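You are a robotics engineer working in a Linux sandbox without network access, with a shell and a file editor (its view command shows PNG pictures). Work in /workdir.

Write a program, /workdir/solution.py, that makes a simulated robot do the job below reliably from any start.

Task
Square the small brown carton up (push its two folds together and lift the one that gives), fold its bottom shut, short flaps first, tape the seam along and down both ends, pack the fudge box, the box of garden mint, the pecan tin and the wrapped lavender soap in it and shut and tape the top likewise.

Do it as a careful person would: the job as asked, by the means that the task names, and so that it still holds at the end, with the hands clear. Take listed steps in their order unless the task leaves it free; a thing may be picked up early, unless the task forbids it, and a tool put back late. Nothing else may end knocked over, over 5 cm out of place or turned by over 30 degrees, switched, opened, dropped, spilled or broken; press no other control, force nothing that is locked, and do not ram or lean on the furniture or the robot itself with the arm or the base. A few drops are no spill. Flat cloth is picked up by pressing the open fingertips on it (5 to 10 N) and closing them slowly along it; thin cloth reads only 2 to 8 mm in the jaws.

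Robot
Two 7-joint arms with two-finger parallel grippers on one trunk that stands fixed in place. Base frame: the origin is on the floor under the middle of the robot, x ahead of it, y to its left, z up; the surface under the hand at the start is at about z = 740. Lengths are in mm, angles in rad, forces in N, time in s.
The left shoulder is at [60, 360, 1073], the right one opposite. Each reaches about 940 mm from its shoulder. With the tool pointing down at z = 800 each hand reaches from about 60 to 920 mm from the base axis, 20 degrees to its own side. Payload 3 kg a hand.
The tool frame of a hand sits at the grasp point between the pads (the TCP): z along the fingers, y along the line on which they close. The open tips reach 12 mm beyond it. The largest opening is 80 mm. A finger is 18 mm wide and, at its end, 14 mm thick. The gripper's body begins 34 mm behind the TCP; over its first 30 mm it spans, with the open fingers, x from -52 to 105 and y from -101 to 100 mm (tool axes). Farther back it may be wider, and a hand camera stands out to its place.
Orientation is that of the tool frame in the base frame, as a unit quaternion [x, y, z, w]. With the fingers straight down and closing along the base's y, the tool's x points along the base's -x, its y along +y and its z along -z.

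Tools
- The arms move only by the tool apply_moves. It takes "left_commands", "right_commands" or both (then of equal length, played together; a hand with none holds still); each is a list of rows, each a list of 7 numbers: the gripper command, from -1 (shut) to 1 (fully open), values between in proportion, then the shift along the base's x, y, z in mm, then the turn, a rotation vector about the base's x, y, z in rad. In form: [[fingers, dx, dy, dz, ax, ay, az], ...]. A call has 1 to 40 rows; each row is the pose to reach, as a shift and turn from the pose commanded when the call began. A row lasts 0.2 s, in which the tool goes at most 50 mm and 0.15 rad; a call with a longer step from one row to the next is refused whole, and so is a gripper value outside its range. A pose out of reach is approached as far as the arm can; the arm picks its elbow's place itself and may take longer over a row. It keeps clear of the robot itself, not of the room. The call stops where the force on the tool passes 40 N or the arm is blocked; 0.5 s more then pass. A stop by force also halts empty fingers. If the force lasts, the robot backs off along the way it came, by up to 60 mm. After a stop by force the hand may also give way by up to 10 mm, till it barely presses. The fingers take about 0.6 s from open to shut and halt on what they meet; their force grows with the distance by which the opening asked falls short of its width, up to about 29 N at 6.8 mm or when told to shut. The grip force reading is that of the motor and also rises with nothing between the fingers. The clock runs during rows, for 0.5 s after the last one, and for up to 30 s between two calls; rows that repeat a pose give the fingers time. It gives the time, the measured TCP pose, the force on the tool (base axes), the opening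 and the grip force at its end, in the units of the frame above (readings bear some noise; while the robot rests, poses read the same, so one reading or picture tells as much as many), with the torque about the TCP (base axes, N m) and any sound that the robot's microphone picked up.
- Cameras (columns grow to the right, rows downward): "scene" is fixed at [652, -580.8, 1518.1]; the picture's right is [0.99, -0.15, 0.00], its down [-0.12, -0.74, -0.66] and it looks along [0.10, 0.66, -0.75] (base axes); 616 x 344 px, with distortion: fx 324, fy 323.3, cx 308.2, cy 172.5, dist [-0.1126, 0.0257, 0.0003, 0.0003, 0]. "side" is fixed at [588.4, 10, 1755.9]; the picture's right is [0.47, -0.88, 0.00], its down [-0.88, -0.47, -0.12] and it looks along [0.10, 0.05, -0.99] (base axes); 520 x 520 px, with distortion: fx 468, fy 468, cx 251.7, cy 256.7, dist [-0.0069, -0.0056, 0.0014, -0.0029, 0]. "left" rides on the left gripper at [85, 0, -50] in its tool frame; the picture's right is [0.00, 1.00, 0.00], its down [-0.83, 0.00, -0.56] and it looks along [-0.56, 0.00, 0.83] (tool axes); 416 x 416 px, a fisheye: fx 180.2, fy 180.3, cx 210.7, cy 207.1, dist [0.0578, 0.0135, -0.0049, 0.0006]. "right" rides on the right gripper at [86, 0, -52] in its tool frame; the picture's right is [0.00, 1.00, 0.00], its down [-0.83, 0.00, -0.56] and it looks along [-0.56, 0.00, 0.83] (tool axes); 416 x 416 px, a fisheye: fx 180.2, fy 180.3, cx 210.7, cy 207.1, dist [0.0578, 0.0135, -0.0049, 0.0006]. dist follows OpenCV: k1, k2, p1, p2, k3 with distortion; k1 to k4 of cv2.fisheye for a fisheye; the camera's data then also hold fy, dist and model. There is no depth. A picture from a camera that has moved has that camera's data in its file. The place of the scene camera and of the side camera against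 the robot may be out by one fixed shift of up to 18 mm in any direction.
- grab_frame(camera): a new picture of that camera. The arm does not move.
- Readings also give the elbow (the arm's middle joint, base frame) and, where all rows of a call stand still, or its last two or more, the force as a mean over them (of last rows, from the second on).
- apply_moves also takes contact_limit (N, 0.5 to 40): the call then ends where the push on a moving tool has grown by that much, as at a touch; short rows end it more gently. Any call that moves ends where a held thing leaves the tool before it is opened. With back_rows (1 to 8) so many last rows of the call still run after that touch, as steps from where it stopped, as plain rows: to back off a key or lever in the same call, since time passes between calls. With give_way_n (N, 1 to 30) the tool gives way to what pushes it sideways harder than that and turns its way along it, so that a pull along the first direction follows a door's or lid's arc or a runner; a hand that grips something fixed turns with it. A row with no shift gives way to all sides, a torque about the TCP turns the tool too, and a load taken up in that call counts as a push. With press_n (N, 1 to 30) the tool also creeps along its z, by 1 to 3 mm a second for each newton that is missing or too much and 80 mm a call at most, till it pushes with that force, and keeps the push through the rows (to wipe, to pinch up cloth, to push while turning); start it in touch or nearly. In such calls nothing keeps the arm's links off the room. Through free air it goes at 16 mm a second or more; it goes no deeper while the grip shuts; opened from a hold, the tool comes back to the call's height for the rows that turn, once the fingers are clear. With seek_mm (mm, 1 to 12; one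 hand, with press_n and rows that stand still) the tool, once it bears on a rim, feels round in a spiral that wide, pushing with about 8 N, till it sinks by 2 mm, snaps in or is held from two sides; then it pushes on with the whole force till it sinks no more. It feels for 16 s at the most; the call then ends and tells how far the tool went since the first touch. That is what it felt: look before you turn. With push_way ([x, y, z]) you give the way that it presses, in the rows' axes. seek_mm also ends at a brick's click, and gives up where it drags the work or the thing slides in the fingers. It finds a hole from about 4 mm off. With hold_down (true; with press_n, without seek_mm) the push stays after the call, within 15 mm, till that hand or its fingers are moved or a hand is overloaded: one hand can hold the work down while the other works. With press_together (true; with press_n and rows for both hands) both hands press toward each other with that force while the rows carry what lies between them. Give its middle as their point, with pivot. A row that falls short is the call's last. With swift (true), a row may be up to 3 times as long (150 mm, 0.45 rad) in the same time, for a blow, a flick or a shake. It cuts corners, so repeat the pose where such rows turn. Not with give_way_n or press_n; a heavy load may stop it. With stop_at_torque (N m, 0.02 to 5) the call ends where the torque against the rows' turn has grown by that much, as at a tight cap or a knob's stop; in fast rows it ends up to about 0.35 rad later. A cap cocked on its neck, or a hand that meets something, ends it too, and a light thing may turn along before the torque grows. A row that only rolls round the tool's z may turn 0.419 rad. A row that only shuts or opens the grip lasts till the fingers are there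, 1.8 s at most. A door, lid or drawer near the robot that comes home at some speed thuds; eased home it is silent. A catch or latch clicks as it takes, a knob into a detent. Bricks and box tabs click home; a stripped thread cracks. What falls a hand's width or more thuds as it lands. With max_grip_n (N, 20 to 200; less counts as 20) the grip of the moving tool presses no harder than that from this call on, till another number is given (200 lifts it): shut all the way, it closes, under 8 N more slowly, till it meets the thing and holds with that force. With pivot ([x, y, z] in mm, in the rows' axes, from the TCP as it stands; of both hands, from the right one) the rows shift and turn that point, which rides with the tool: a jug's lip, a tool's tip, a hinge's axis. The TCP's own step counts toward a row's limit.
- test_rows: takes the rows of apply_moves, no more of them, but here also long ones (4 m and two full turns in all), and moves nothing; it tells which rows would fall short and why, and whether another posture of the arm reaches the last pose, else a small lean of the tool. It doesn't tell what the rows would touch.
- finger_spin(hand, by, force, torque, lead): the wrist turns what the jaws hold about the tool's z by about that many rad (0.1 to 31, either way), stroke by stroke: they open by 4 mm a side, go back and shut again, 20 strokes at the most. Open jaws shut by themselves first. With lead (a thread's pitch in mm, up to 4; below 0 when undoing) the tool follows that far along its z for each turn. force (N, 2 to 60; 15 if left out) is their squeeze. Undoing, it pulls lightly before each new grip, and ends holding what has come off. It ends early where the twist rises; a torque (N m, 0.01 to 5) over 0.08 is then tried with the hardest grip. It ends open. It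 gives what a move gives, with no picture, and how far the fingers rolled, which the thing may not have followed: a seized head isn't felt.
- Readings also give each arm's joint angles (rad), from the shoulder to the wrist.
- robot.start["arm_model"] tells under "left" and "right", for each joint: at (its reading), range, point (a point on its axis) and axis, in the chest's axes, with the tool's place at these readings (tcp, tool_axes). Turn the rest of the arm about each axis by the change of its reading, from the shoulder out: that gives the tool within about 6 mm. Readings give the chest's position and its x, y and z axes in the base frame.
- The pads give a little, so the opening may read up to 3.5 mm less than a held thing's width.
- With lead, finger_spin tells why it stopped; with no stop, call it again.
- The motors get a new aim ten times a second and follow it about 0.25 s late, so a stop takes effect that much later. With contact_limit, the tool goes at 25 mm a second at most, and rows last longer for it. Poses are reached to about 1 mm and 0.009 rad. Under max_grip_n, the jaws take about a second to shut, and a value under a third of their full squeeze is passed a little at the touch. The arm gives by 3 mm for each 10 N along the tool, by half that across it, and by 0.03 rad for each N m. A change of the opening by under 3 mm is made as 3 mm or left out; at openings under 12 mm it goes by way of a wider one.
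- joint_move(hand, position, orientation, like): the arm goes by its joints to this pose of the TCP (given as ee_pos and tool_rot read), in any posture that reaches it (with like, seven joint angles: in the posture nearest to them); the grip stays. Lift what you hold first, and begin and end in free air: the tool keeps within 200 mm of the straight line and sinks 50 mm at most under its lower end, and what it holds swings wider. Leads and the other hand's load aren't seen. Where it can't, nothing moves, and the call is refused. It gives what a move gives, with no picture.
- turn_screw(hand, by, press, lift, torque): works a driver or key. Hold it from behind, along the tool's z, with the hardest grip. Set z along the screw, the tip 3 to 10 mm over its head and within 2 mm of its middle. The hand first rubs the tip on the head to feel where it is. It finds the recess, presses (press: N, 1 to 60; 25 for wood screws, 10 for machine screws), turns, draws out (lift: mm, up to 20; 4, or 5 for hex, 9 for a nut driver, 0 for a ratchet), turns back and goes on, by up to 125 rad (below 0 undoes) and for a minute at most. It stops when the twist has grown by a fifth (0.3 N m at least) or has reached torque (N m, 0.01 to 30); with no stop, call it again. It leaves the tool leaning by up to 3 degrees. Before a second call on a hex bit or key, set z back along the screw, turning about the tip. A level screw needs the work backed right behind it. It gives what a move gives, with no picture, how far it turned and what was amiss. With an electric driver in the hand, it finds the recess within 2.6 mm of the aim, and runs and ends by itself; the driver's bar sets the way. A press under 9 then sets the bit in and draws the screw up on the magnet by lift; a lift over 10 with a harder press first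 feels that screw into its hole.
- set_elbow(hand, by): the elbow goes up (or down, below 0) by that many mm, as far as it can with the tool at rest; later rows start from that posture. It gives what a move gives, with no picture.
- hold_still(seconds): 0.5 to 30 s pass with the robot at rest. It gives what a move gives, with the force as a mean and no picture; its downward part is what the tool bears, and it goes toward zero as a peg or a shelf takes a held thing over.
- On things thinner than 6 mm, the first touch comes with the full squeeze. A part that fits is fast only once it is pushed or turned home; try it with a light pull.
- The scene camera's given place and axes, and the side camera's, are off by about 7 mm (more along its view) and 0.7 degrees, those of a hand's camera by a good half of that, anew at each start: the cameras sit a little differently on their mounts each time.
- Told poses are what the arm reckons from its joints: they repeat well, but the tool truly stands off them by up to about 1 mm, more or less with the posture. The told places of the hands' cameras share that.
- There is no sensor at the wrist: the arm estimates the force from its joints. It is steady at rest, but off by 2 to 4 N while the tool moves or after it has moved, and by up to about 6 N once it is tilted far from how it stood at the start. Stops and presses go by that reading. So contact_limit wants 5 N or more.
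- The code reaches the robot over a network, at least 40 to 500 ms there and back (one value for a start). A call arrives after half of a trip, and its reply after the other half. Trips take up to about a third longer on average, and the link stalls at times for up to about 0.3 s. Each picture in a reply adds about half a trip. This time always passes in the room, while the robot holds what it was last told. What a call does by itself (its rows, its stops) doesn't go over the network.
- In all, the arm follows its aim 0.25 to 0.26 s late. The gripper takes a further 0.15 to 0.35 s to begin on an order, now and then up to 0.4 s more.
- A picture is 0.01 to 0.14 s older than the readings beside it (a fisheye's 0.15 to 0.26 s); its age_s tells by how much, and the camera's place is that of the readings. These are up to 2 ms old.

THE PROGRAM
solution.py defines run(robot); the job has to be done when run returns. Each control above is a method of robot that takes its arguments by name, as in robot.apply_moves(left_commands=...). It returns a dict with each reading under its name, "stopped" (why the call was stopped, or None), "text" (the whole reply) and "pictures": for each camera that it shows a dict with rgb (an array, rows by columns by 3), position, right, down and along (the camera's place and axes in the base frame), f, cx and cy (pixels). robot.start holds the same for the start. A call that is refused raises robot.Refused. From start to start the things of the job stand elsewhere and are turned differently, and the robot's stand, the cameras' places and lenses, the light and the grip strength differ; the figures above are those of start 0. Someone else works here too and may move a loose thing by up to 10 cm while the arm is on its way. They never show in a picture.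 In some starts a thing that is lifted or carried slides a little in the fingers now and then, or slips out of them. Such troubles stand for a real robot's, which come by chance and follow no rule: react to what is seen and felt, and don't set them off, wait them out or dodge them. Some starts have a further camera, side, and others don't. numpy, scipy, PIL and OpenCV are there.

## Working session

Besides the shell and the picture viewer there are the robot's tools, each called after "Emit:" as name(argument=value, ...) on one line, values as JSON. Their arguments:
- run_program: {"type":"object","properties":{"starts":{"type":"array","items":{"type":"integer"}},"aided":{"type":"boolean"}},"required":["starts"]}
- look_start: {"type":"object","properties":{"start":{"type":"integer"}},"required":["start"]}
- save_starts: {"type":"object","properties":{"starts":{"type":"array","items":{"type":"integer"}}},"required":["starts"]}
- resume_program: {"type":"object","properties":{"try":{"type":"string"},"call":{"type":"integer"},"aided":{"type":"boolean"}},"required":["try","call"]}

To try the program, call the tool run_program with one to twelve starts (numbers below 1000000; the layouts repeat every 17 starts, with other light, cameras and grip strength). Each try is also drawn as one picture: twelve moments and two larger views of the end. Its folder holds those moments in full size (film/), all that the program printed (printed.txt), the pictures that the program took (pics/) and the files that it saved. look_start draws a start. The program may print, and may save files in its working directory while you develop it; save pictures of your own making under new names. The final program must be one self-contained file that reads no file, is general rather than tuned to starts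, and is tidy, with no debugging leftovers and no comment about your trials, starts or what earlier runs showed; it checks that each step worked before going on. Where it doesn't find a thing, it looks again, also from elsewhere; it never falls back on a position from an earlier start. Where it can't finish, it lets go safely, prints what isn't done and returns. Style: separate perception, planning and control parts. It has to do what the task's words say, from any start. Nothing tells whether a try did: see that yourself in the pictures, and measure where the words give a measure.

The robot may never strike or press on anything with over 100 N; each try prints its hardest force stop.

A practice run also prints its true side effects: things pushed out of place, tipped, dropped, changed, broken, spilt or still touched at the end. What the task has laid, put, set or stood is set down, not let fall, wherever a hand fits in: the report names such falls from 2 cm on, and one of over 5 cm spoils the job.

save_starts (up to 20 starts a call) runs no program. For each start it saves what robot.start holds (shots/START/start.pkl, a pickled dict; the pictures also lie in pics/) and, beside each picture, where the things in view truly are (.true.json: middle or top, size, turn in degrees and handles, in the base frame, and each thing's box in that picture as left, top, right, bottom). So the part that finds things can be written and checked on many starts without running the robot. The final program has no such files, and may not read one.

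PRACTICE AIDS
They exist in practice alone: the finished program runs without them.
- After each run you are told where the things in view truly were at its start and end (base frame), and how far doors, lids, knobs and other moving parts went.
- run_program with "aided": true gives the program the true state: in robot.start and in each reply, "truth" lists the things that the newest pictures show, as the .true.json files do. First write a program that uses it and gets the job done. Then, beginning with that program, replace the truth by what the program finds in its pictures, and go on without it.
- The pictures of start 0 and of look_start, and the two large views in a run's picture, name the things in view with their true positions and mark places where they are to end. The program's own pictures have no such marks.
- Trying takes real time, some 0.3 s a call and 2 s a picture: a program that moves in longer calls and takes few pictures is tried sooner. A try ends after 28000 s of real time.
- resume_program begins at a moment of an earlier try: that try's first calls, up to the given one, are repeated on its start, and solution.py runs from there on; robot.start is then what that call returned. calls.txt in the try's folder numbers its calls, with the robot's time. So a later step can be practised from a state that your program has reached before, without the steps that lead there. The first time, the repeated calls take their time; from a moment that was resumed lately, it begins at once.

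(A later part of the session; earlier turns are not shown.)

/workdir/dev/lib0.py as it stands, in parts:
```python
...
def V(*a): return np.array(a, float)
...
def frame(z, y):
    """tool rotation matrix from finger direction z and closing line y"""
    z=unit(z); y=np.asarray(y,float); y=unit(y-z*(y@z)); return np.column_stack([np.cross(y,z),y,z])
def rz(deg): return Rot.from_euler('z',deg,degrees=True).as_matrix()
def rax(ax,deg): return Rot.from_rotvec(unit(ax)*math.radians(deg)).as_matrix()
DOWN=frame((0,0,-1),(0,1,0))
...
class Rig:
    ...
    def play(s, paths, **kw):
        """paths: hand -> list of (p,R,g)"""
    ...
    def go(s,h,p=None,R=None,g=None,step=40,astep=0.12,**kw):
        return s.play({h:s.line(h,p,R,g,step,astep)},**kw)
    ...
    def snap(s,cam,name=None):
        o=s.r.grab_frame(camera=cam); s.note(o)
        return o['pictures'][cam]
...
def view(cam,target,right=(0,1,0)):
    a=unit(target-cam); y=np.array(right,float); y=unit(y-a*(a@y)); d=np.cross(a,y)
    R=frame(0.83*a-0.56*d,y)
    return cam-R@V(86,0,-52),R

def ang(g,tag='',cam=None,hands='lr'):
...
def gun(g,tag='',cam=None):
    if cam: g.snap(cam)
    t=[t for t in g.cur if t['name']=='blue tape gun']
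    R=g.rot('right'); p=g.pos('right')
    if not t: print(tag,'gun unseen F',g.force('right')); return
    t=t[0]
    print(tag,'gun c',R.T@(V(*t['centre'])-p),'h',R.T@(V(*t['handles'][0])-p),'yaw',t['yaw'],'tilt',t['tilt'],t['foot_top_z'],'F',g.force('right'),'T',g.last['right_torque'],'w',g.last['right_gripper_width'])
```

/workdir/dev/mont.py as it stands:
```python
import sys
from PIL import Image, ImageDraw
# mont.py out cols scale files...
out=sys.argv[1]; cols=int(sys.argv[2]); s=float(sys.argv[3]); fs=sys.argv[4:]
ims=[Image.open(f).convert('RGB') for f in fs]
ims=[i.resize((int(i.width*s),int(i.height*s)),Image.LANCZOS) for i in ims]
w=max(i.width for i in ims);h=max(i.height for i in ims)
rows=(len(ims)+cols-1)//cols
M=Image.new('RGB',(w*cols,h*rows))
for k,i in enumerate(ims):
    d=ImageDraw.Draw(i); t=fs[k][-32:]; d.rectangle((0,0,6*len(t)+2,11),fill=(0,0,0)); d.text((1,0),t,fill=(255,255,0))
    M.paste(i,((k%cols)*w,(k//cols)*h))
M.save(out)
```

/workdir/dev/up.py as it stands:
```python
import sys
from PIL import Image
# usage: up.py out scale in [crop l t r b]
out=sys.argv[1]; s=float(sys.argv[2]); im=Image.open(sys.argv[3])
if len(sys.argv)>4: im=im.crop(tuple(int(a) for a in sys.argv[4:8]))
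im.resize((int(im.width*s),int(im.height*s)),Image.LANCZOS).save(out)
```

Emit:
run_program(starts=[8], aided=true)

```text
start 8: the program ran to its end; ended at 25 s after 16 calls; force stops 0; side effects: cp gun is still touched; picture: runs/010_start8/film.png
truly, at the start (base frame, mm): small brown carton middle [624.0, -102.0, 742.0], turned -88.0 degrees; fudge box middle [643.0, 136.0, 760.0], turned 53.0 degrees; small brown carton inside top [579.0, -103.0, 818.0], turned -88.0 degrees; box of garden mint middle [564.0, 197.0, 764.0], turned 53.0 degrees; pecan tin middle [702.0, 213.0, 763.0], turned 53.0 degrees; wrapped lavender soap middle [626.0, 271.0, 757.0], turned 53.0 degrees; small brown carton front bottom flap middle [535.0, -104.0, 742.0], turned to 0.0 degrees (shut 90.0, open 0.0); small brown carton left bottom flap middle [538.0, -74.0, 748.0], turned to 0.0 degrees (shut 90.0, open 0.0); small brown carton back bottom flap middle [539.0, -254.0, 751.0], turned to 0.0 degrees (shut 90.0, open 0.0); wooden gift tray middle [631.0, 202.0, 745.0], turned 53.0 degrees; small brown carton left wall middle [623.0, -71.0, 748.0], turned to 2.0 degrees (shut 90.0, open 0.0); small brown carton back wall middle [628.0, -251.0, 751.0], turned to 178.0 degrees (shut 90.0, open 0.0); small brown carton right bottom flap middle [543.0, -284.0, 744.0], turned to -0.0 degrees (shut 90.0, open 0.0); small brown carton right wall middle [628.0, -282.0, 744.0], turned to 2.0 degrees (shut 90.0, open 0.0); small brown carton left top flap middle [708.0, -69.0, 748.0], turned to 0.0 degrees (shut 90.0, open 0.0); small brown carton front top flap middle [712.0, -99.0, 742.0], turned to 0.0 degrees (shut 90.0, open 0.0)
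truly, at the end (base frame, mm): small brown carton middle [624.0, -102.0, 742.0], turned -88.0 degrees; fudge box middle [643.0, 136.0, 760.0], turned 53.0 degrees; small brown carton inside top [579.0, -103.0, 818.0], turned -88.0 degrees; box of garden mint middle [564.0, 197.0, 764.0], turned 53.0 degrees; pecan tin middle [702.0, 213.0, 763.0], turned 53.0 degrees; wrapped lavender soap middle [626.0, 271.0, 757.0], turned 53.0 degrees; blue tape gun middle [666.0, -488.0, 1007.0], turned 22.0 degrees; wooden gift tray middle [631.0, 202.0, 745.0], turned 53.0 degrees; lid middle [650.0, 560.0, 1010.0], turned 90.0 degrees; water bottle middle [650.0, 560.0, 906.0], turned 90.0 degrees; small brown carton right wall middle [628.0, -282.0, 744.0], turned to 2.0 degrees (shut 90.0, open 0.0); small brown carton right bottom flap middle [543.0, -284.0, 744.0], turned to -0.0 degrees (shut 90.0, open 0.0); small brown carton back wall middle [628.0, -251.0, 751.0], turned to 178.0 degrees (shut 90.0, open 0.0); small brown carton back bottom flap middle [539.0, -254.0, 751.0], turned to 0.0 degrees (shut 90.0, open 0.0); small brown carton back top flap middle [716.0, -249.0, 751.0], turned to 0.0 degrees (shut 90.0, open 0.0); small yellow t-shirt middle [912.0, 291.0, 774.0], its own corners (two of the hem, then the upper outer ends) [[912.0, 222.0, 742.0], [912.0, 279.0, 741.0], [1006.0, 320.0, 741.0], [830.0, 232.0, 745.0]], the middle of its top edge [917.0, 382.0, 741.0], 21% lying open
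truly, parts that move: small brown carton front bottom flap turns from 90 (shut) to 0 (open) degrees: 0 at the start, 0 to 0 on the way, 0 at the end; small brown carton left bottom flap turns from 90 (shut) to 0 (open) degrees: 0 at the start, 0 to 0 on the way, 0 at the end; small brown carton back bottom flap turns from 90 (shut) to 0 (open) degrees: 0 at the start, 0 to 0 on the way, 0 at the end; small brown carton left wall turns from 90 (shut) to 0 (open) degrees: 2 at the start, 2 to 2 on the way, 2 at the end; small brown carton back wall turns from 90 (shut) to 0 (open) degrees: 178 at the start, 178 to 178 on the way, 178 at the end; small brown carton right bottom flap turns from 90 (shut) to 0 (open) degrees: -0 at the start, -0 to -0 on the way, -0 at the end; small brown carton right wall turns from 90 (shut) to 0 (open) degrees: 2 at the start, 2 to 2 on the way, 2 at the end; small brown carton left top flap turns from 90 (shut) to 0 (open) degrees: 0 at the start, 0 to 0 on the way, 0 at the end
open gun c [-33.6  17.3  -1.5] h [59.6  0.4 -1.2] yaw -3.0 tilt 0 [740.0, 798.0] F [-0.3  0.1  0.5] T [-0.01, -0.07, -0.11] w 43.9
shut gun c [-33.9  17.3  -2.2] h [59.3 -0.6 -1.9] yaw -3.0 tilt 0 [740.0, 798.0] F [ 0.2 -0.6  0.3] T [0.11, -0.3, -0.06] w 22.1
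up15 gun c [-34.1  17.5  -2.2] h [59.1 -0.4 -2.3] yaw -3.0 tilt 0 [754.0, 814.0] F [-0.8 -1.4 -4. ] T [-0.03, 0.11, -0.16] w 22.1
up60 gun c [-33.4  17.4  -2.2] h [59.8 -0.5 -2.3] yaw -3.0 tilt 0 [800.0, 859.0] F [ 0.4 -0.7 -5.4] T [0.13, 0.33, -0.1] w 22.1
3s gun c [-34.3  17.3  -2.4] h [59.9  0.4 -2.5] yaw -3.0 tilt 0 [799.0, 858.0] F [ 0.  -0.6 -5.2] T [0.12, 0.29, -0.1] w 22.1
rolled gun c [-32.   18.   10.2] h [ 56.7   0.7 -19. ] yaw 15.0 tilt 90 [922.0, 1048.0] F [ 1.2 -2.  -3.9] T [-0.07, 0.52, -0.28] w 22.1
3s gun c [-32.   18.1  10.3] h [ 56.7   0.8 -18.9] yaw 15.0 tilt 90 [922.0, 1048.0] F [ 1.4 -2.3 -3.5] T [-0.11, 0.53, -0.26] w 22.1
pitched gun c [-31.5  17.8  10.1] h [ 57.5   0.3 -18.7] yaw 22.0 tilt 103 [854.0, 1160.0] F [ 1.6 -1.8 -2.7] T [0.02, 0.4, -0.13] w 22.1
time_s: 24.2
left_ee_pos: [572.4, 254.3, 990.9]
left_tool_rot: [0.0, 1.0, 0.0, 0.0]
left_ft_force: [0.3, 1.4, 1.0]
left_torque: [-0.13, -0.22, -0.07]
left_gripper_width: 79.9
left_grip_force: 0.1
left_joint angles: [0.117, 0.026, 0.086, 2.257, -0.003, 0.859, 0.206]
left_elbow: [149.0, 342.1, 1387.2]
right_ee_pos: [630.6, -496.3, 1016.4]
right_tool_rot: [0.285, 0.645, 0.662, -0.252]
right_ft_force: [1.6, -1.8, -2.7]
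right_torque: [0.02, 0.4, -0.13]
right_gripper_width: 22.1
right_grip_force: 24.2
right_joint angles: [-0.759, 0.675, 0.204, 1.632, 1.107, 1.895, 0.012]
right_elbow: [259.8, -526.8, 1269.0]
right joints allow a turn about the tool's z of: [2.094, -3.665]
chest position: [0.2, 0.0, 1072.9]
chest axes: [[1.0, 0.0, -0.0001], [0.0, 1.0, 0.0002], [0.0001, -0.0002, 1.0]]
```

```bash
cd /workdir; cat >> dev/lib0.py <<'E'
GRIP=V(-33,-17,-2); ROLLER=V(139,-48,0)
def gun_ori(heading,psi): return rz(heading)@rax((0,1,0),psi)@rax((1,0,0),90)
def gun_pose(roller,G): return roller+G@(GRIP-ROLLER),G@DOWN,0
def gun_low(G):
    """height of the gun's origin when its nose rests on z=0"""
    n=G.T@Z
    return -min((ROLLER+V(0,0,z))@n-r*np.hypot(n[0],n[1]) for z,r in ((-29,10),(-25,12)))
def take_gun(g):
    t=g.truth['blue tape gun']; G0=rz(t['yaw']); C=V(*t['centre'])
    p=C+G0@GRIP
    g.go('right',p+V(0,0,70),G0@DOWN,44); g.go('right',p,step=20); g.go('right',g=0); gun(g,'shut')
    G1=gun_ori(t['yaw'],50); rv=Rot.from_matrix(G1@G0.T).as_rotvec()
    nose=C+G0@(ROLLER+V(0,0,-29)); path=[]
    for k in range(1,21):
        G=Rot.from_rotvec(rv*k/20).as_matrix()@G0
        o=nose-G@(ROLLER+V(0,0,-29)); o[2]=740+gun_low(G)+max(0,k-13)*8
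        path.append((o+G@GRIP,G@DOWN,0))
    g.play({'right':path[:13]}); gun(g,'half'); g.play({'right':path[13:]}); gun(g,'up')
E
cat > dev/e3.py <<'E'
def run(robot):
    g=Rig(robot)
    g.go('right',V(600,-450,950)); g.snap('right'); g.snap('side')
    take_gun(g)
    G=gun_ori(0,45)
    g.go('right',*gun_pose(V(720,-220,860),G)); gun(g,'over','side')
    RL=frame(-Z,np.cross(-Z,V(0,1,0)))
    g.go('left',V(670,-70,850),RL,80); g.go('left',V(670,-70,770)); g.go('left',V(670,-70,758),step=3); ang(g); g.snap('left')
    for z in (775,768,764,762,760):
        g.go('right',*gun_pose(V(720,-220,z),G),step=10); gun(g,z)
    g.snap('left')
    for x in (710,690,660,620):
        g.go('right',*gun_pose(V(x,-220,760),G),step=5); gun(g,x); g.snap('left')
    for z in (775,800):
        g.go('right',*gun_pose(V(620,-220,z),G),step=5); gun(g,z); g.snap('left')
    g.snap('side'); ang(g)
E
cat dev/lib0.py dev/e3.py > solution.py
```

```text
(no output)
```

Emit:
run_program(starts=[8], aided=true)

```text
start 8: the program ran to its end; ended at 37 s after 33 calls; force stops 0; side effects: cp carton left is still touched; cp carton left top is still touched; cp gun is still touched; picture: runs/011_start8/film.png
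truly, at the start (base frame, mm): small brown carton middle [624.0, -102.0, 742.0], turned -88.0 degrees; fudge box middle [643.0, 136.0, 760.0], turned 53.0 degrees; small brown carton inside top [579.0, -103.0, 818.0], turned -88.0 degrees; box of garden mint middle [564.0, 197.0, 764.0], turned 53.0 degrees; pecan tin middle [702.0, 213.0, 763.0], turned 53.0 degrees; wrapped lavender soap middle [626.0, 271.0, 757.0], turned 53.0 degrees; small brown carton front bottom flap middle [535.0, -104.0, 742.0], turned to 0.0 degrees (shut 90.0, open 0.0); small brown carton left bottom flap middle [538.0, -74.0, 748.0], turned to 0.0 degrees (shut 90.0, open 0.0); small brown carton back bottom flap middle [539.0, -254.0, 751.0], turned to 0.0 degrees (shut 90.0, open 0.0); wooden gift tray middle [631.0, 202.0, 745.0], turned 53.0 degrees; small brown carton left wall middle [623.0, -71.0, 748.0], turned to 2.0 degrees (shut 90.0, open 0.0); small brown carton back wall middle [628.0, -251.0, 751.0], turned to 178.0 degrees (shut 90.0, open 0.0); small brown carton right bottom flap middle [543.0, -284.0, 744.0], turned to -0.0 degrees (shut 90.0, open 0.0); small brown carton right wall middle [628.0, -282.0, 744.0], turned to 2.0 degrees (shut 90.0, open 0.0); small brown carton left top flap middle [708.0, -69.0, 748.0], turned to 0.0 degrees (shut 90.0, open 0.0); small brown carton front top flap middle [712.0, -99.0, 742.0], turned to 0.0 degrees (shut 90.0, open 0.0)
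truly, at the end (base frame, mm): small brown carton middle [624.0, -102.0, 742.0], turned -89.0 degrees; fudge box middle [643.0, 136.0, 760.0], turned 53.0 degrees; small brown carton inside top [579.0, -103.0, 818.0], turned -89.0 degrees; box of garden mint middle [564.0, 197.0, 764.0], turned 53.0 degrees; pecan tin middle [702.0, 213.0, 763.0], turned 53.0 degrees; wrapped lavender soap middle [626.0, 271.0, 757.0], turned 53.0 degrees; small brown carton left top flap middle [708.0, -70.0, 748.0], turned to 0.4 degrees (shut 90.0, open 0.0); small brown carton left wall middle [623.0, -72.0, 748.0], turned to 2.0 degrees (shut 90.0, open 0.0); small brown carton front top flap middle [713.0, -100.0, 742.0], turned to -0.0 degrees (shut 90.0, open 0.0); blue tape gun middle [556.0, -220.0, 932.0], turned -1.0 degrees; small brown carton left bottom flap middle [538.0, -74.0, 748.0], turned to 0.0 degrees (shut 90.0, open 0.0); small brown carton front bottom flap middle [535.0, -104.0, 742.0], turned to 0.0 degrees (shut 90.0, open 0.0); small brown carton back top flap middle [717.0, -250.0, 751.0], turned to 0.5 degrees (shut 90.0, open 0.0); small brown carton back wall middle [628.0, -252.0, 751.0], turned to 178.0 degrees (shut 90.0, open 0.0); small brown carton back bottom flap middle [539.0, -254.0, 751.0], turned to 0.0 degrees (shut 90.0, open 0.0); small brown carton right top flap middle [714.0, -280.0, 744.0], turned to -0.1 degrees (shut 90.0, open 0.0)
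truly, parts that move: small brown carton front bottom flap turns from 90 (shut) to 0 (open) degrees: 0 at the start, 0 to 0 on the way, 0 at the end; small brown carton left bottom flap turns from 90 (shut) to 0 (open) degrees: 0 at the start, 0 to 0 on the way, 0 at the end; small brown carton back bottom flap turns from 90 (shut) to 0 (open) degrees: 0 at the start, 0 to 0 on the way, 0 at the end; small brown carton left wall turns from 90 (shut) to 0 (open) degrees: 2 at the start, 2 to 2 on the way, 2 at the end; small brown carton back wall turns from 90 (shut) to 0 (open) degrees: 178 at the start, 178 to 178 on the way, 178 at the end; small brown carton right bottom flap turns from 90 (shut) to 0 (open) degrees: -0 at the start, -0 to -0 on the way, -0 at the end; small brown carton right wall turns from 90 (shut) to 0 (open) degrees: 2 at the start, 2 to 2 on the way, 2 at the end; small brown carton left top flap turns from 90 (shut) to 0 (open) degrees: 0 at the start, 0 to 0.4 on the way, 0.4 at the end
shut gun c [-33.5  17.   -2. ] h [59.8  0.1 -1.7] yaw -3.0 tilt 0 [740.0, 798.0] F [ 0.8 -0.9  0. ] T [0.18, 0.28, -0.1] w 22.1
half gun c [-32.9  17.7  -2.3] h [61.1  0.7 -1.3] yaw -15.0 tilt 59 [732.0, 1011.0] F [ 2.  -1.7 -2.7] T [0.19, 0.42, -0.09] w 22.1
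up gun c [-31.8  17.9  -2.2] h [61.2  0.3 -0.4] yaw -4.0 tilt 89 [789.0, 1104.0] F [ 1.4 -1.1 -2.6] T [0.05, 0.4, -0.26] w 22.1
over gun c [-31.7  18.   -2. ] h [61.6  0.7 -0.3] yaw -1.0 tilt 89 [839.0, 1146.0] F [ 2.3 -1.8 -2.7] T [0.12, 0.62, -0.12] w 22.1
[] W 2.0,2,178 B 0,?,0,? T 0,0,0,0 in [579, -103, 818] -89 t0  |l [671,-70,762] F[-1,3,8] w80 |r [620,-218,1003] F[2,-2,-2] w22
775 gun c [-32.3  17.8  -2.2] h [61.   0.5 -1.2] yaw -1.0 tilt 89 [755.0, 1061.0] F [ 2.8 -3.1 -2.2] T [-0.11, 0.6, 0.21] w 22.1
768 gun c [-32.3  18.4  -2.3] h [61.   1.1 -1.4] yaw -1.0 tilt 89 [748.0, 1054.0] F [ 2.5 -1.6 -2.5] T [0.12, 0.39, 0.2] w 22.1
764 gun c [-32.5  17.8  -2.4] h [61.   0.6 -0.5] yaw -1.0 tilt 90 [747.0, 1051.0] F [ 3.2 -2.2  3.5] T [-0.09, 0.01, 0.28] w 21.8
762 gun c [-32.7  17.8  -1.8] h [61.   0.2 -0.8] yaw -1.0 tilt 90 [747.0, 1049.0] F [ 1.6 -2.7  7.2] T [0.05, -0.37, 0.06] w 22.1
760 gun c [-33.2  18.1  -2.5] h [60.7 -0.7 -0.7] yaw -1.0 tilt 90 [747.0, 1048.0] F [ 1.6 -1.6  8.3] T [-0.03, -0.37, 0.07] w 22.1
710 gun c [-32.   18.9  -2.3] h [61.1 -0.8 -1.3] yaw -1.0 tilt 90 [747.0, 1046.0] F [ 3.5 -2.5  4.8] T [0.47, -0.42, -0.1] w 22.1
690 gun c [-31.7  19.   -2.1] h [60.7 -1.6 -1.3] yaw -1.0 tilt 90 [747.0, 1046.0] F [ 3.8 -1.6  5.6] T [0.14, -0.41, -0.06] w 22.4
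660 gun c [-31.8  18.9  -1.9] h [60.7 -1.6 -0.9] yaw -1.0 tilt 90 [747.0, 1046.0] F [ 1.8 -1.   4.4] T [0.27, -0.37, -0.19] w 22.4
620 gun c [-32.2  18.5  -2. ] h [60.9 -1.1 -1.2] yaw -1.0 tilt 90 [747.0, 1045.0] F [ 2.3 -1.5  4.7] T [0.13, -0.52, -0.31] w 22.4
775 gun c [-32.6  17.8  -1.7] h [60.6  0.3 -0.8] yaw -1.0 tilt 90 [755.0, 1061.0] F [ 2.2 -2.2 -2.6] T [0.05, 0.37, -0.16] w 22.1
800 gun c [-33.3  17.7  -2.1] h [60.7 -0.2 -1.3] yaw -1.0 tilt 90 [779.0, 1085.0] F [ 2.9 -0.9 -3.4] T [0.11, 0.5, -0.36] w 22.1
[] W 2.0,?,178 B 0,0,0,0 T 0,?,0,1 in [579, -103, 818] -89 t0  |l [671,-70,762] F[0,2,8] w80 |r [520,-218,943] F[3,-1,-3] w22
```

```bash
cd /workdir; python3 dev/mont.py v/a.png 3 1.2 $(ls runs/011_start8/pics/*.png | grep -v 000_ | tail -9)
```

```text
(no output)
```

View /workdir/v/a.png

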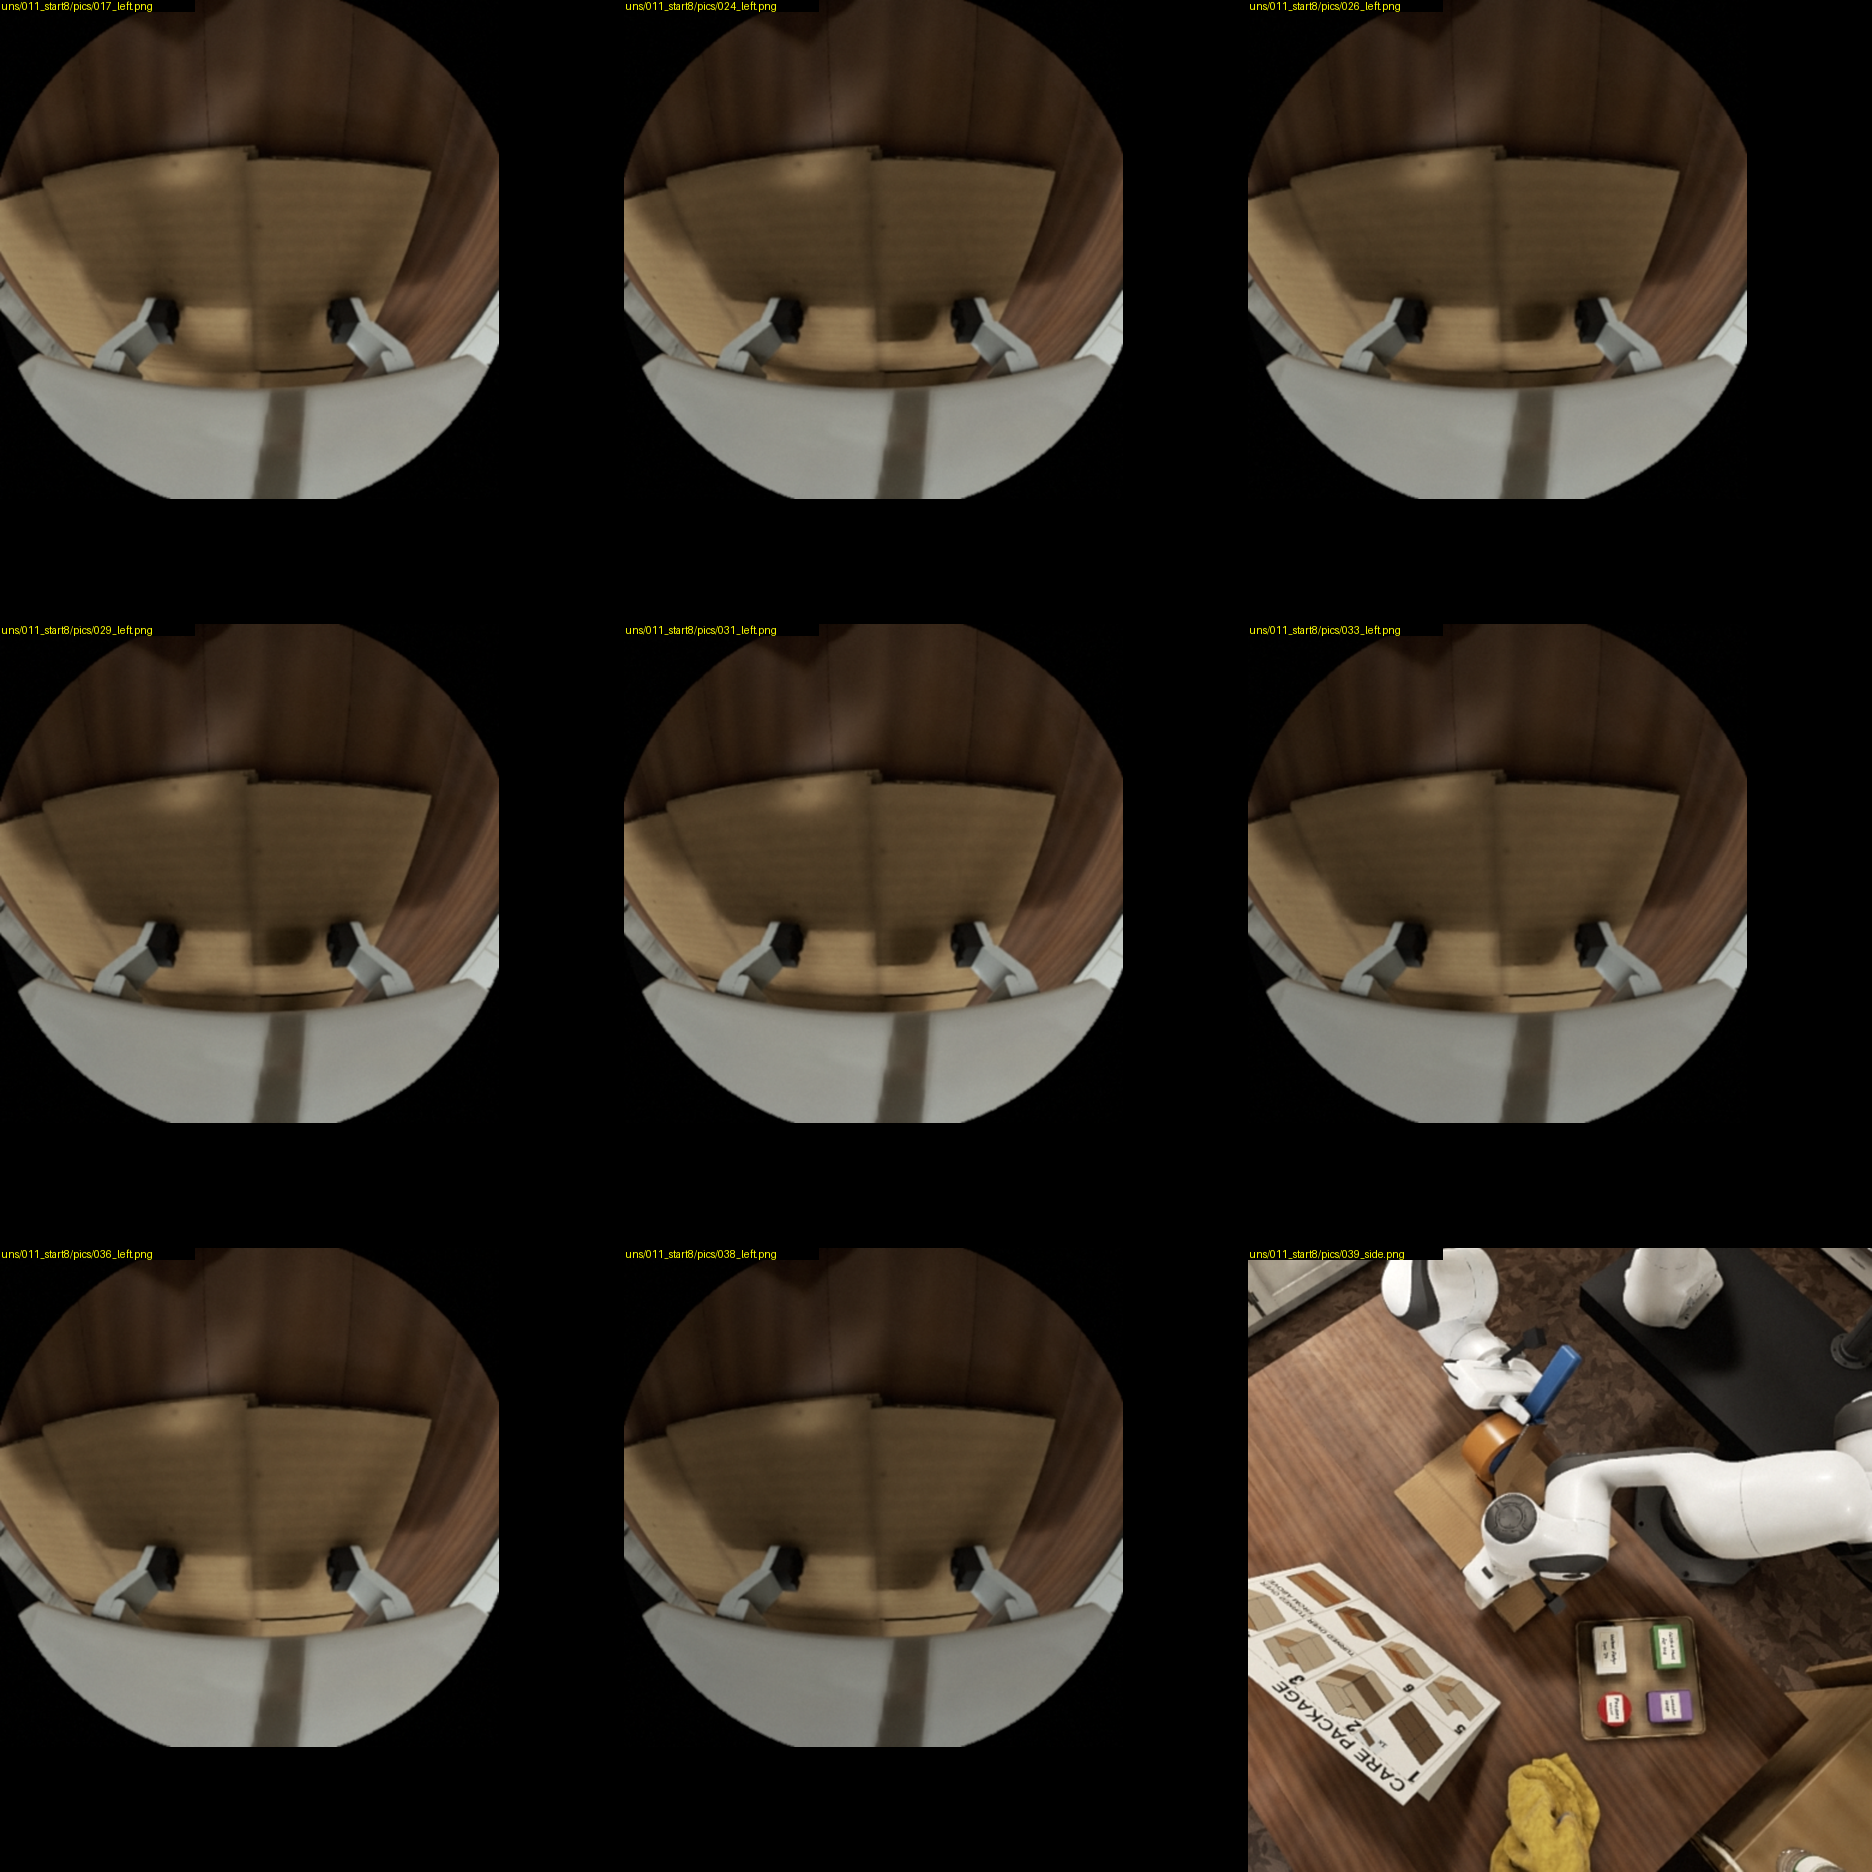

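```bash
cd /workdir; cat > dev/e3.py <<'E'
def run(robot):
    g=Rig(robot)
    g.go('left',V(670,-70,860))
    RL=frame(-Z,np.cross(-Z,V(0,-1,0)))
    g.go('left',V(660,30,860),DOWN); g.snap('side')
    g.go('left',V(660,-20,820),RL); g.snap('left'); g.snap('right'); g.snap('scene')
E
cat dev/lib0.py dev/e3.py > solution.py; tail -3 runs/011_start8/calls.txt
```

```text
31 36.9 s apply_moves
32 37.0 s grab_frame
33 37.2 s grab_frame
```

Emit:
resume_program(try="011_start8", call=31, aided=true)

```text
start 8: the program ran to its end; ended at 46 s after 7 calls; force stops 0; side effects: cp gun is still touched; picture: runs/012_start8/film.png
truly, at the start (base frame, mm): small brown carton middle [624.0, -102.0, 742.0], turned -88.0 degrees; fudge box middle [643.0, 136.0, 760.0], turned 53.0 degrees; small brown carton inside top [579.0, -103.0, 818.0], turned -88.0 degrees; box of garden mint middle [564.0, 197.0, 764.0], turned 53.0 degrees; pecan tin middle [702.0, 213.0, 763.0], turned 53.0 degrees; wrapped lavender soap middle [626.0, 271.0, 757.0], turned 53.0 degrees; small brown carton front bottom flap middle [535.0, -104.0, 742.0], turned to 0.0 degrees (shut 90.0, open 0.0); small brown carton left bottom flap middle [538.0, -74.0, 748.0], turned to 0.0 degrees (shut 90.0, open 0.0); small brown carton back bottom flap middle [539.0, -254.0, 751.0], turned to 0.0 degrees (shut 90.0, open 0.0); wooden gift tray middle [631.0, 202.0, 745.0], turned 53.0 degrees; small brown carton left wall middle [623.0, -71.0, 748.0], turned to 2.0 degrees (shut 90.0, open 0.0); small brown carton back wall middle [628.0, -251.0, 751.0], turned to 178.0 degrees (shut 90.0, open 0.0); small brown carton right bottom flap middle [543.0, -284.0, 744.0],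 turned to -0.0 degrees (shut 90.0, open 0.0); small brown carton right wall middle [628.0, -282.0, 744.0], turned to 2.0 degrees (shut 90.0, open 0.0); small brown carton left top flap middle [708.0, -69.0, 748.0], turned to 0.0 degrees (shut 90.0, open 0.0); small brown carton front top flap middle [712.0, -99.0, 742.0], turned to 0.0 degrees (shut 90.0, open 0.0)
truly, at the end (base frame, mm): fudge box middle [643.0, 136.0, 760.0], turned 53.0 degrees; small brown carton inside top [579.0, -103.0, 818.0], turned -89.0 degrees; box of garden mint middle [564.0, 197.0, 764.0], turned 53.0 degrees; pecan tin middle [702.0, 213.0, 763.0], turned 53.0 degrees; wrapped lavender soap middle [626.0, 271.0, 757.0], turned 53.0 degrees; blue tape gun middle [556.0, -220.0, 932.0], turned -1.0 degrees; small brown carton left wall middle [623.0, -72.0, 748.0], turned to 2.0 degrees (shut 90.0, open 0.0); small brown carton left top flap middle [708.0, -70.0, 748.0], turned to 0.4 degrees (shut 90.0, open 0.0); small brown carton front top flap middle [713.0, -100.0, 742.0], turned to -0.0 degrees (shut 90.0, open 0.0); small brown carton left bottom flap middle [538.0, -74.0, 748.0], turned to 0.0 degrees (shut 90.0, open 0.0); small brown carton front bottom flap middle [535.0, -104.0, 742.0], turned to 0.0 degrees (shut 90.0, open 0.0); small brown carton back bottom flap middle [539.0, -254.0, 751.0], turned to 0.0 degrees (shut 90.0, open 0.0); small brown carton back wall middle [628.0, -252.0, 751.0], turned to 178.0 degrees (shut 90.0, open 0.0); small brown carton right wall middle [629.0, -282.0, 744.0], turned to 2.0 degrees (shut 90.0, open 0.0); wooden gift tray middle [631.0, 202.0, 745.0], turned 53.0 degrees; small brown carton back top flap middle [717.0, -249.0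, 751.0], turned to 0.5 degrees (shut 90.0, open 0.0)
truly, parts that move: small brown carton front bottom flap turns from 90 (shut) to 0 (open) degrees: 0 at the start, 0 to 0 on the way, 0 at the end; small brown carton left bottom flap turns from 90 (shut) to 0 (open) degrees: 0 at the start, 0 to 0 on the way, 0 at the end; small brown carton back bottom flap turns from 90 (shut) to 0 (open) degrees: 0 at the start, 0 to 0 on the way, 0 at the end; small brown carton left wall turns from 90 (shut) to 0 (open) degrees: 2 at the start, 2 to 2 on the way, 2 at the end; small brown carton back wall turns from 90 (shut) to 0 (open) degrees: 178 at the start, 178 to 178 on the way, 178 at the end; small brown carton right bottom flap turns from 90 (shut) to 0 (open) degrees: -0 at the start, -0 to -0 on the way, -0 at the end; small brown carton right wall turns from 90 (shut) to 0 (open) degrees: 2 at the start, 2 to 2 on the way, 2 at the end; small brown carton left top flap turns from 90 (shut) to 0 (open) degrees: 0 at the start, 0 to 0.4 on the way, 0.4 at the end
```

```bash
cd /workdir; ls runs/012_start8/pics/*.png | tail -4;  python3 dev/mont.py v/a.png 2 1.2 $(ls runs/012_start8/pics/*.png | tail -4)
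```

```text
runs/012_start8/pics/042_side.png
runs/012_start8/pics/044_left.png
runs/012_start8/pics/045_right.png
runs/012_start8/pics/046_scene.png
```

View /workdir/v/a.png

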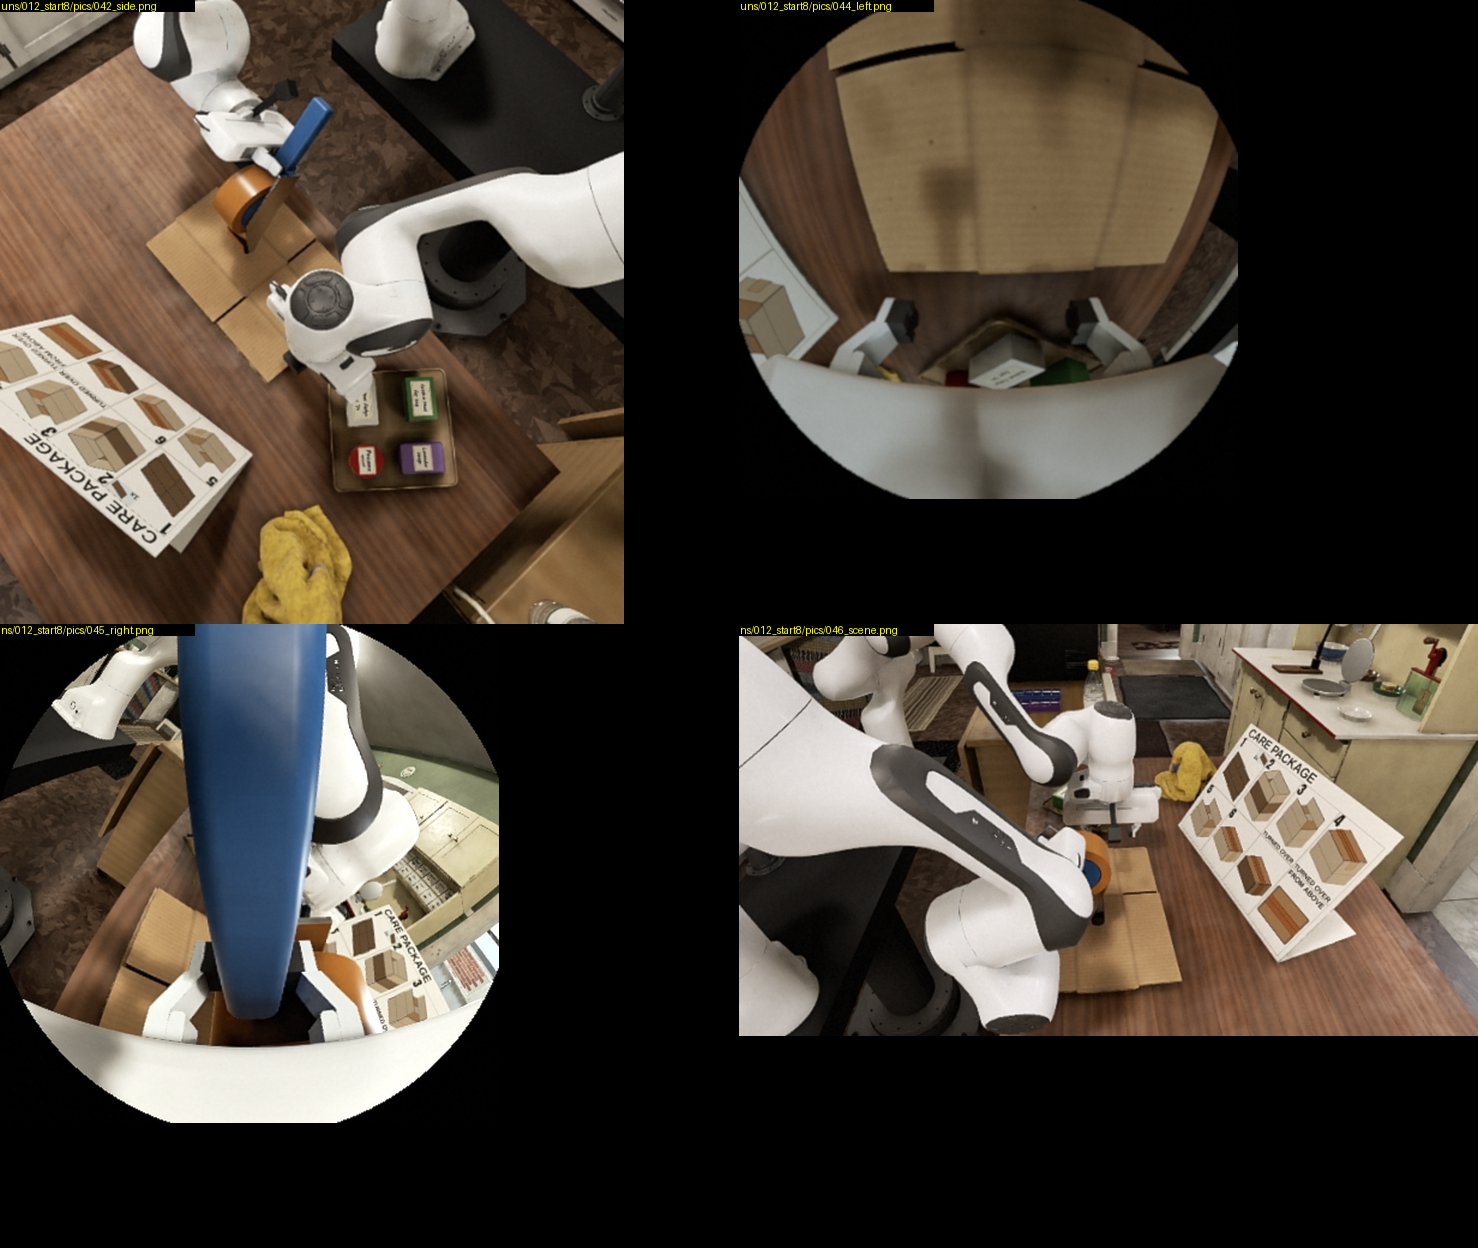

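```bash
cd /workdir; python3 dev/up.py v/1.png 4 shots/9/pics/000_side.png 190 0 470 170; python3 dev/up.py v/2.png 4 shots/13/pics/000_side.png 245 0 520 165; python3 dev/mont.py v/a.png 1 1 v/1.png v/2.png
```

```text
(no output)
```

View /workdir/v/a.png

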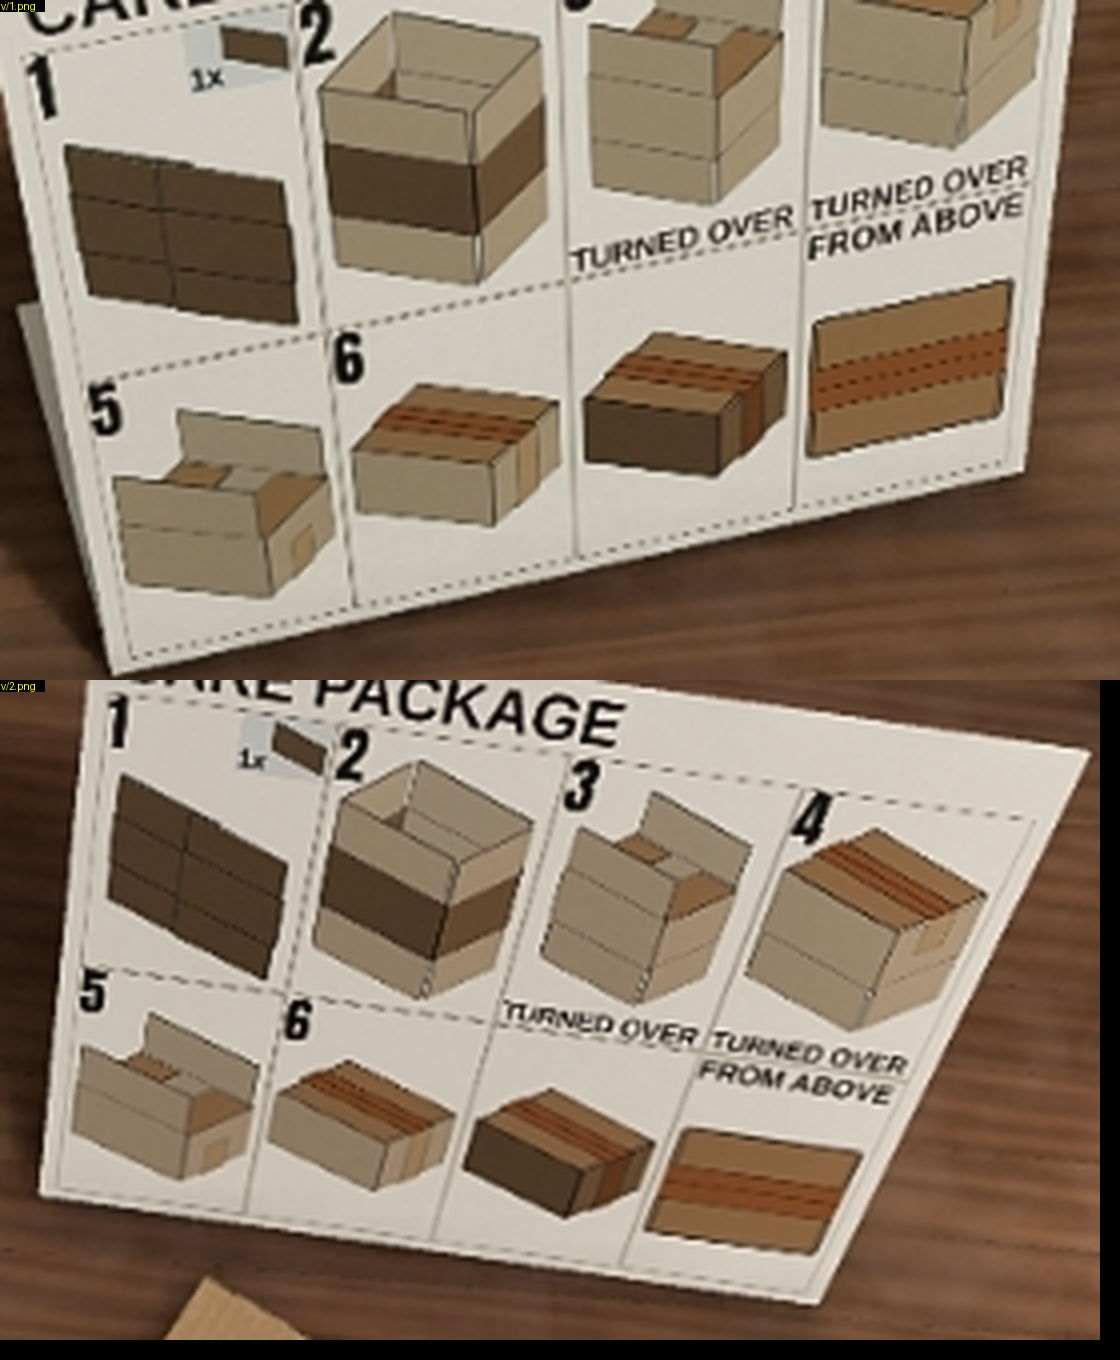

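```bash
cd /workdir; cat > dev/e3.py <<'E'
def run(robot):
    g=Rig(robot); g.g['right']=0
    g.go('left',V(670,100,900))
    p,R=view(V(700,60,850),V(640,-70,760),(1,0,0))
    g.go('left',V(680,60,880),frame(-Z,np.cross(-Z,V(0,1,0))))
    g.go('left',V(660,20,800),rax((1,0,0),-25)@frame(-Z,np.cross(-Z,V(0,1,0))))
    G=gun_ori(0,45)
    g.go('right',*gun_pose(V(690,-72,790),G)); gun(g,'over','left')
    for z in (768,763,760):
        g.go('right',*gun_pose(V(690,-72,z),G),step=10); gun(g,z)
    for x in (670,650,630,600,570):
        g.go('right',*gun_pose(V(x,-72,760),G),step=5); gun(g,x)
        if x in (650,570): g.snap('left')
    for z in (775,800):
        g.go('right',*gun_pose(V(570,-72,z),G),step=5); gun(g,z); g.snap('left')
    g.snap('side'); ang(g)
E
cat dev/lib0.py dev/e3.py > solution.py
```

```text
(no output)
```

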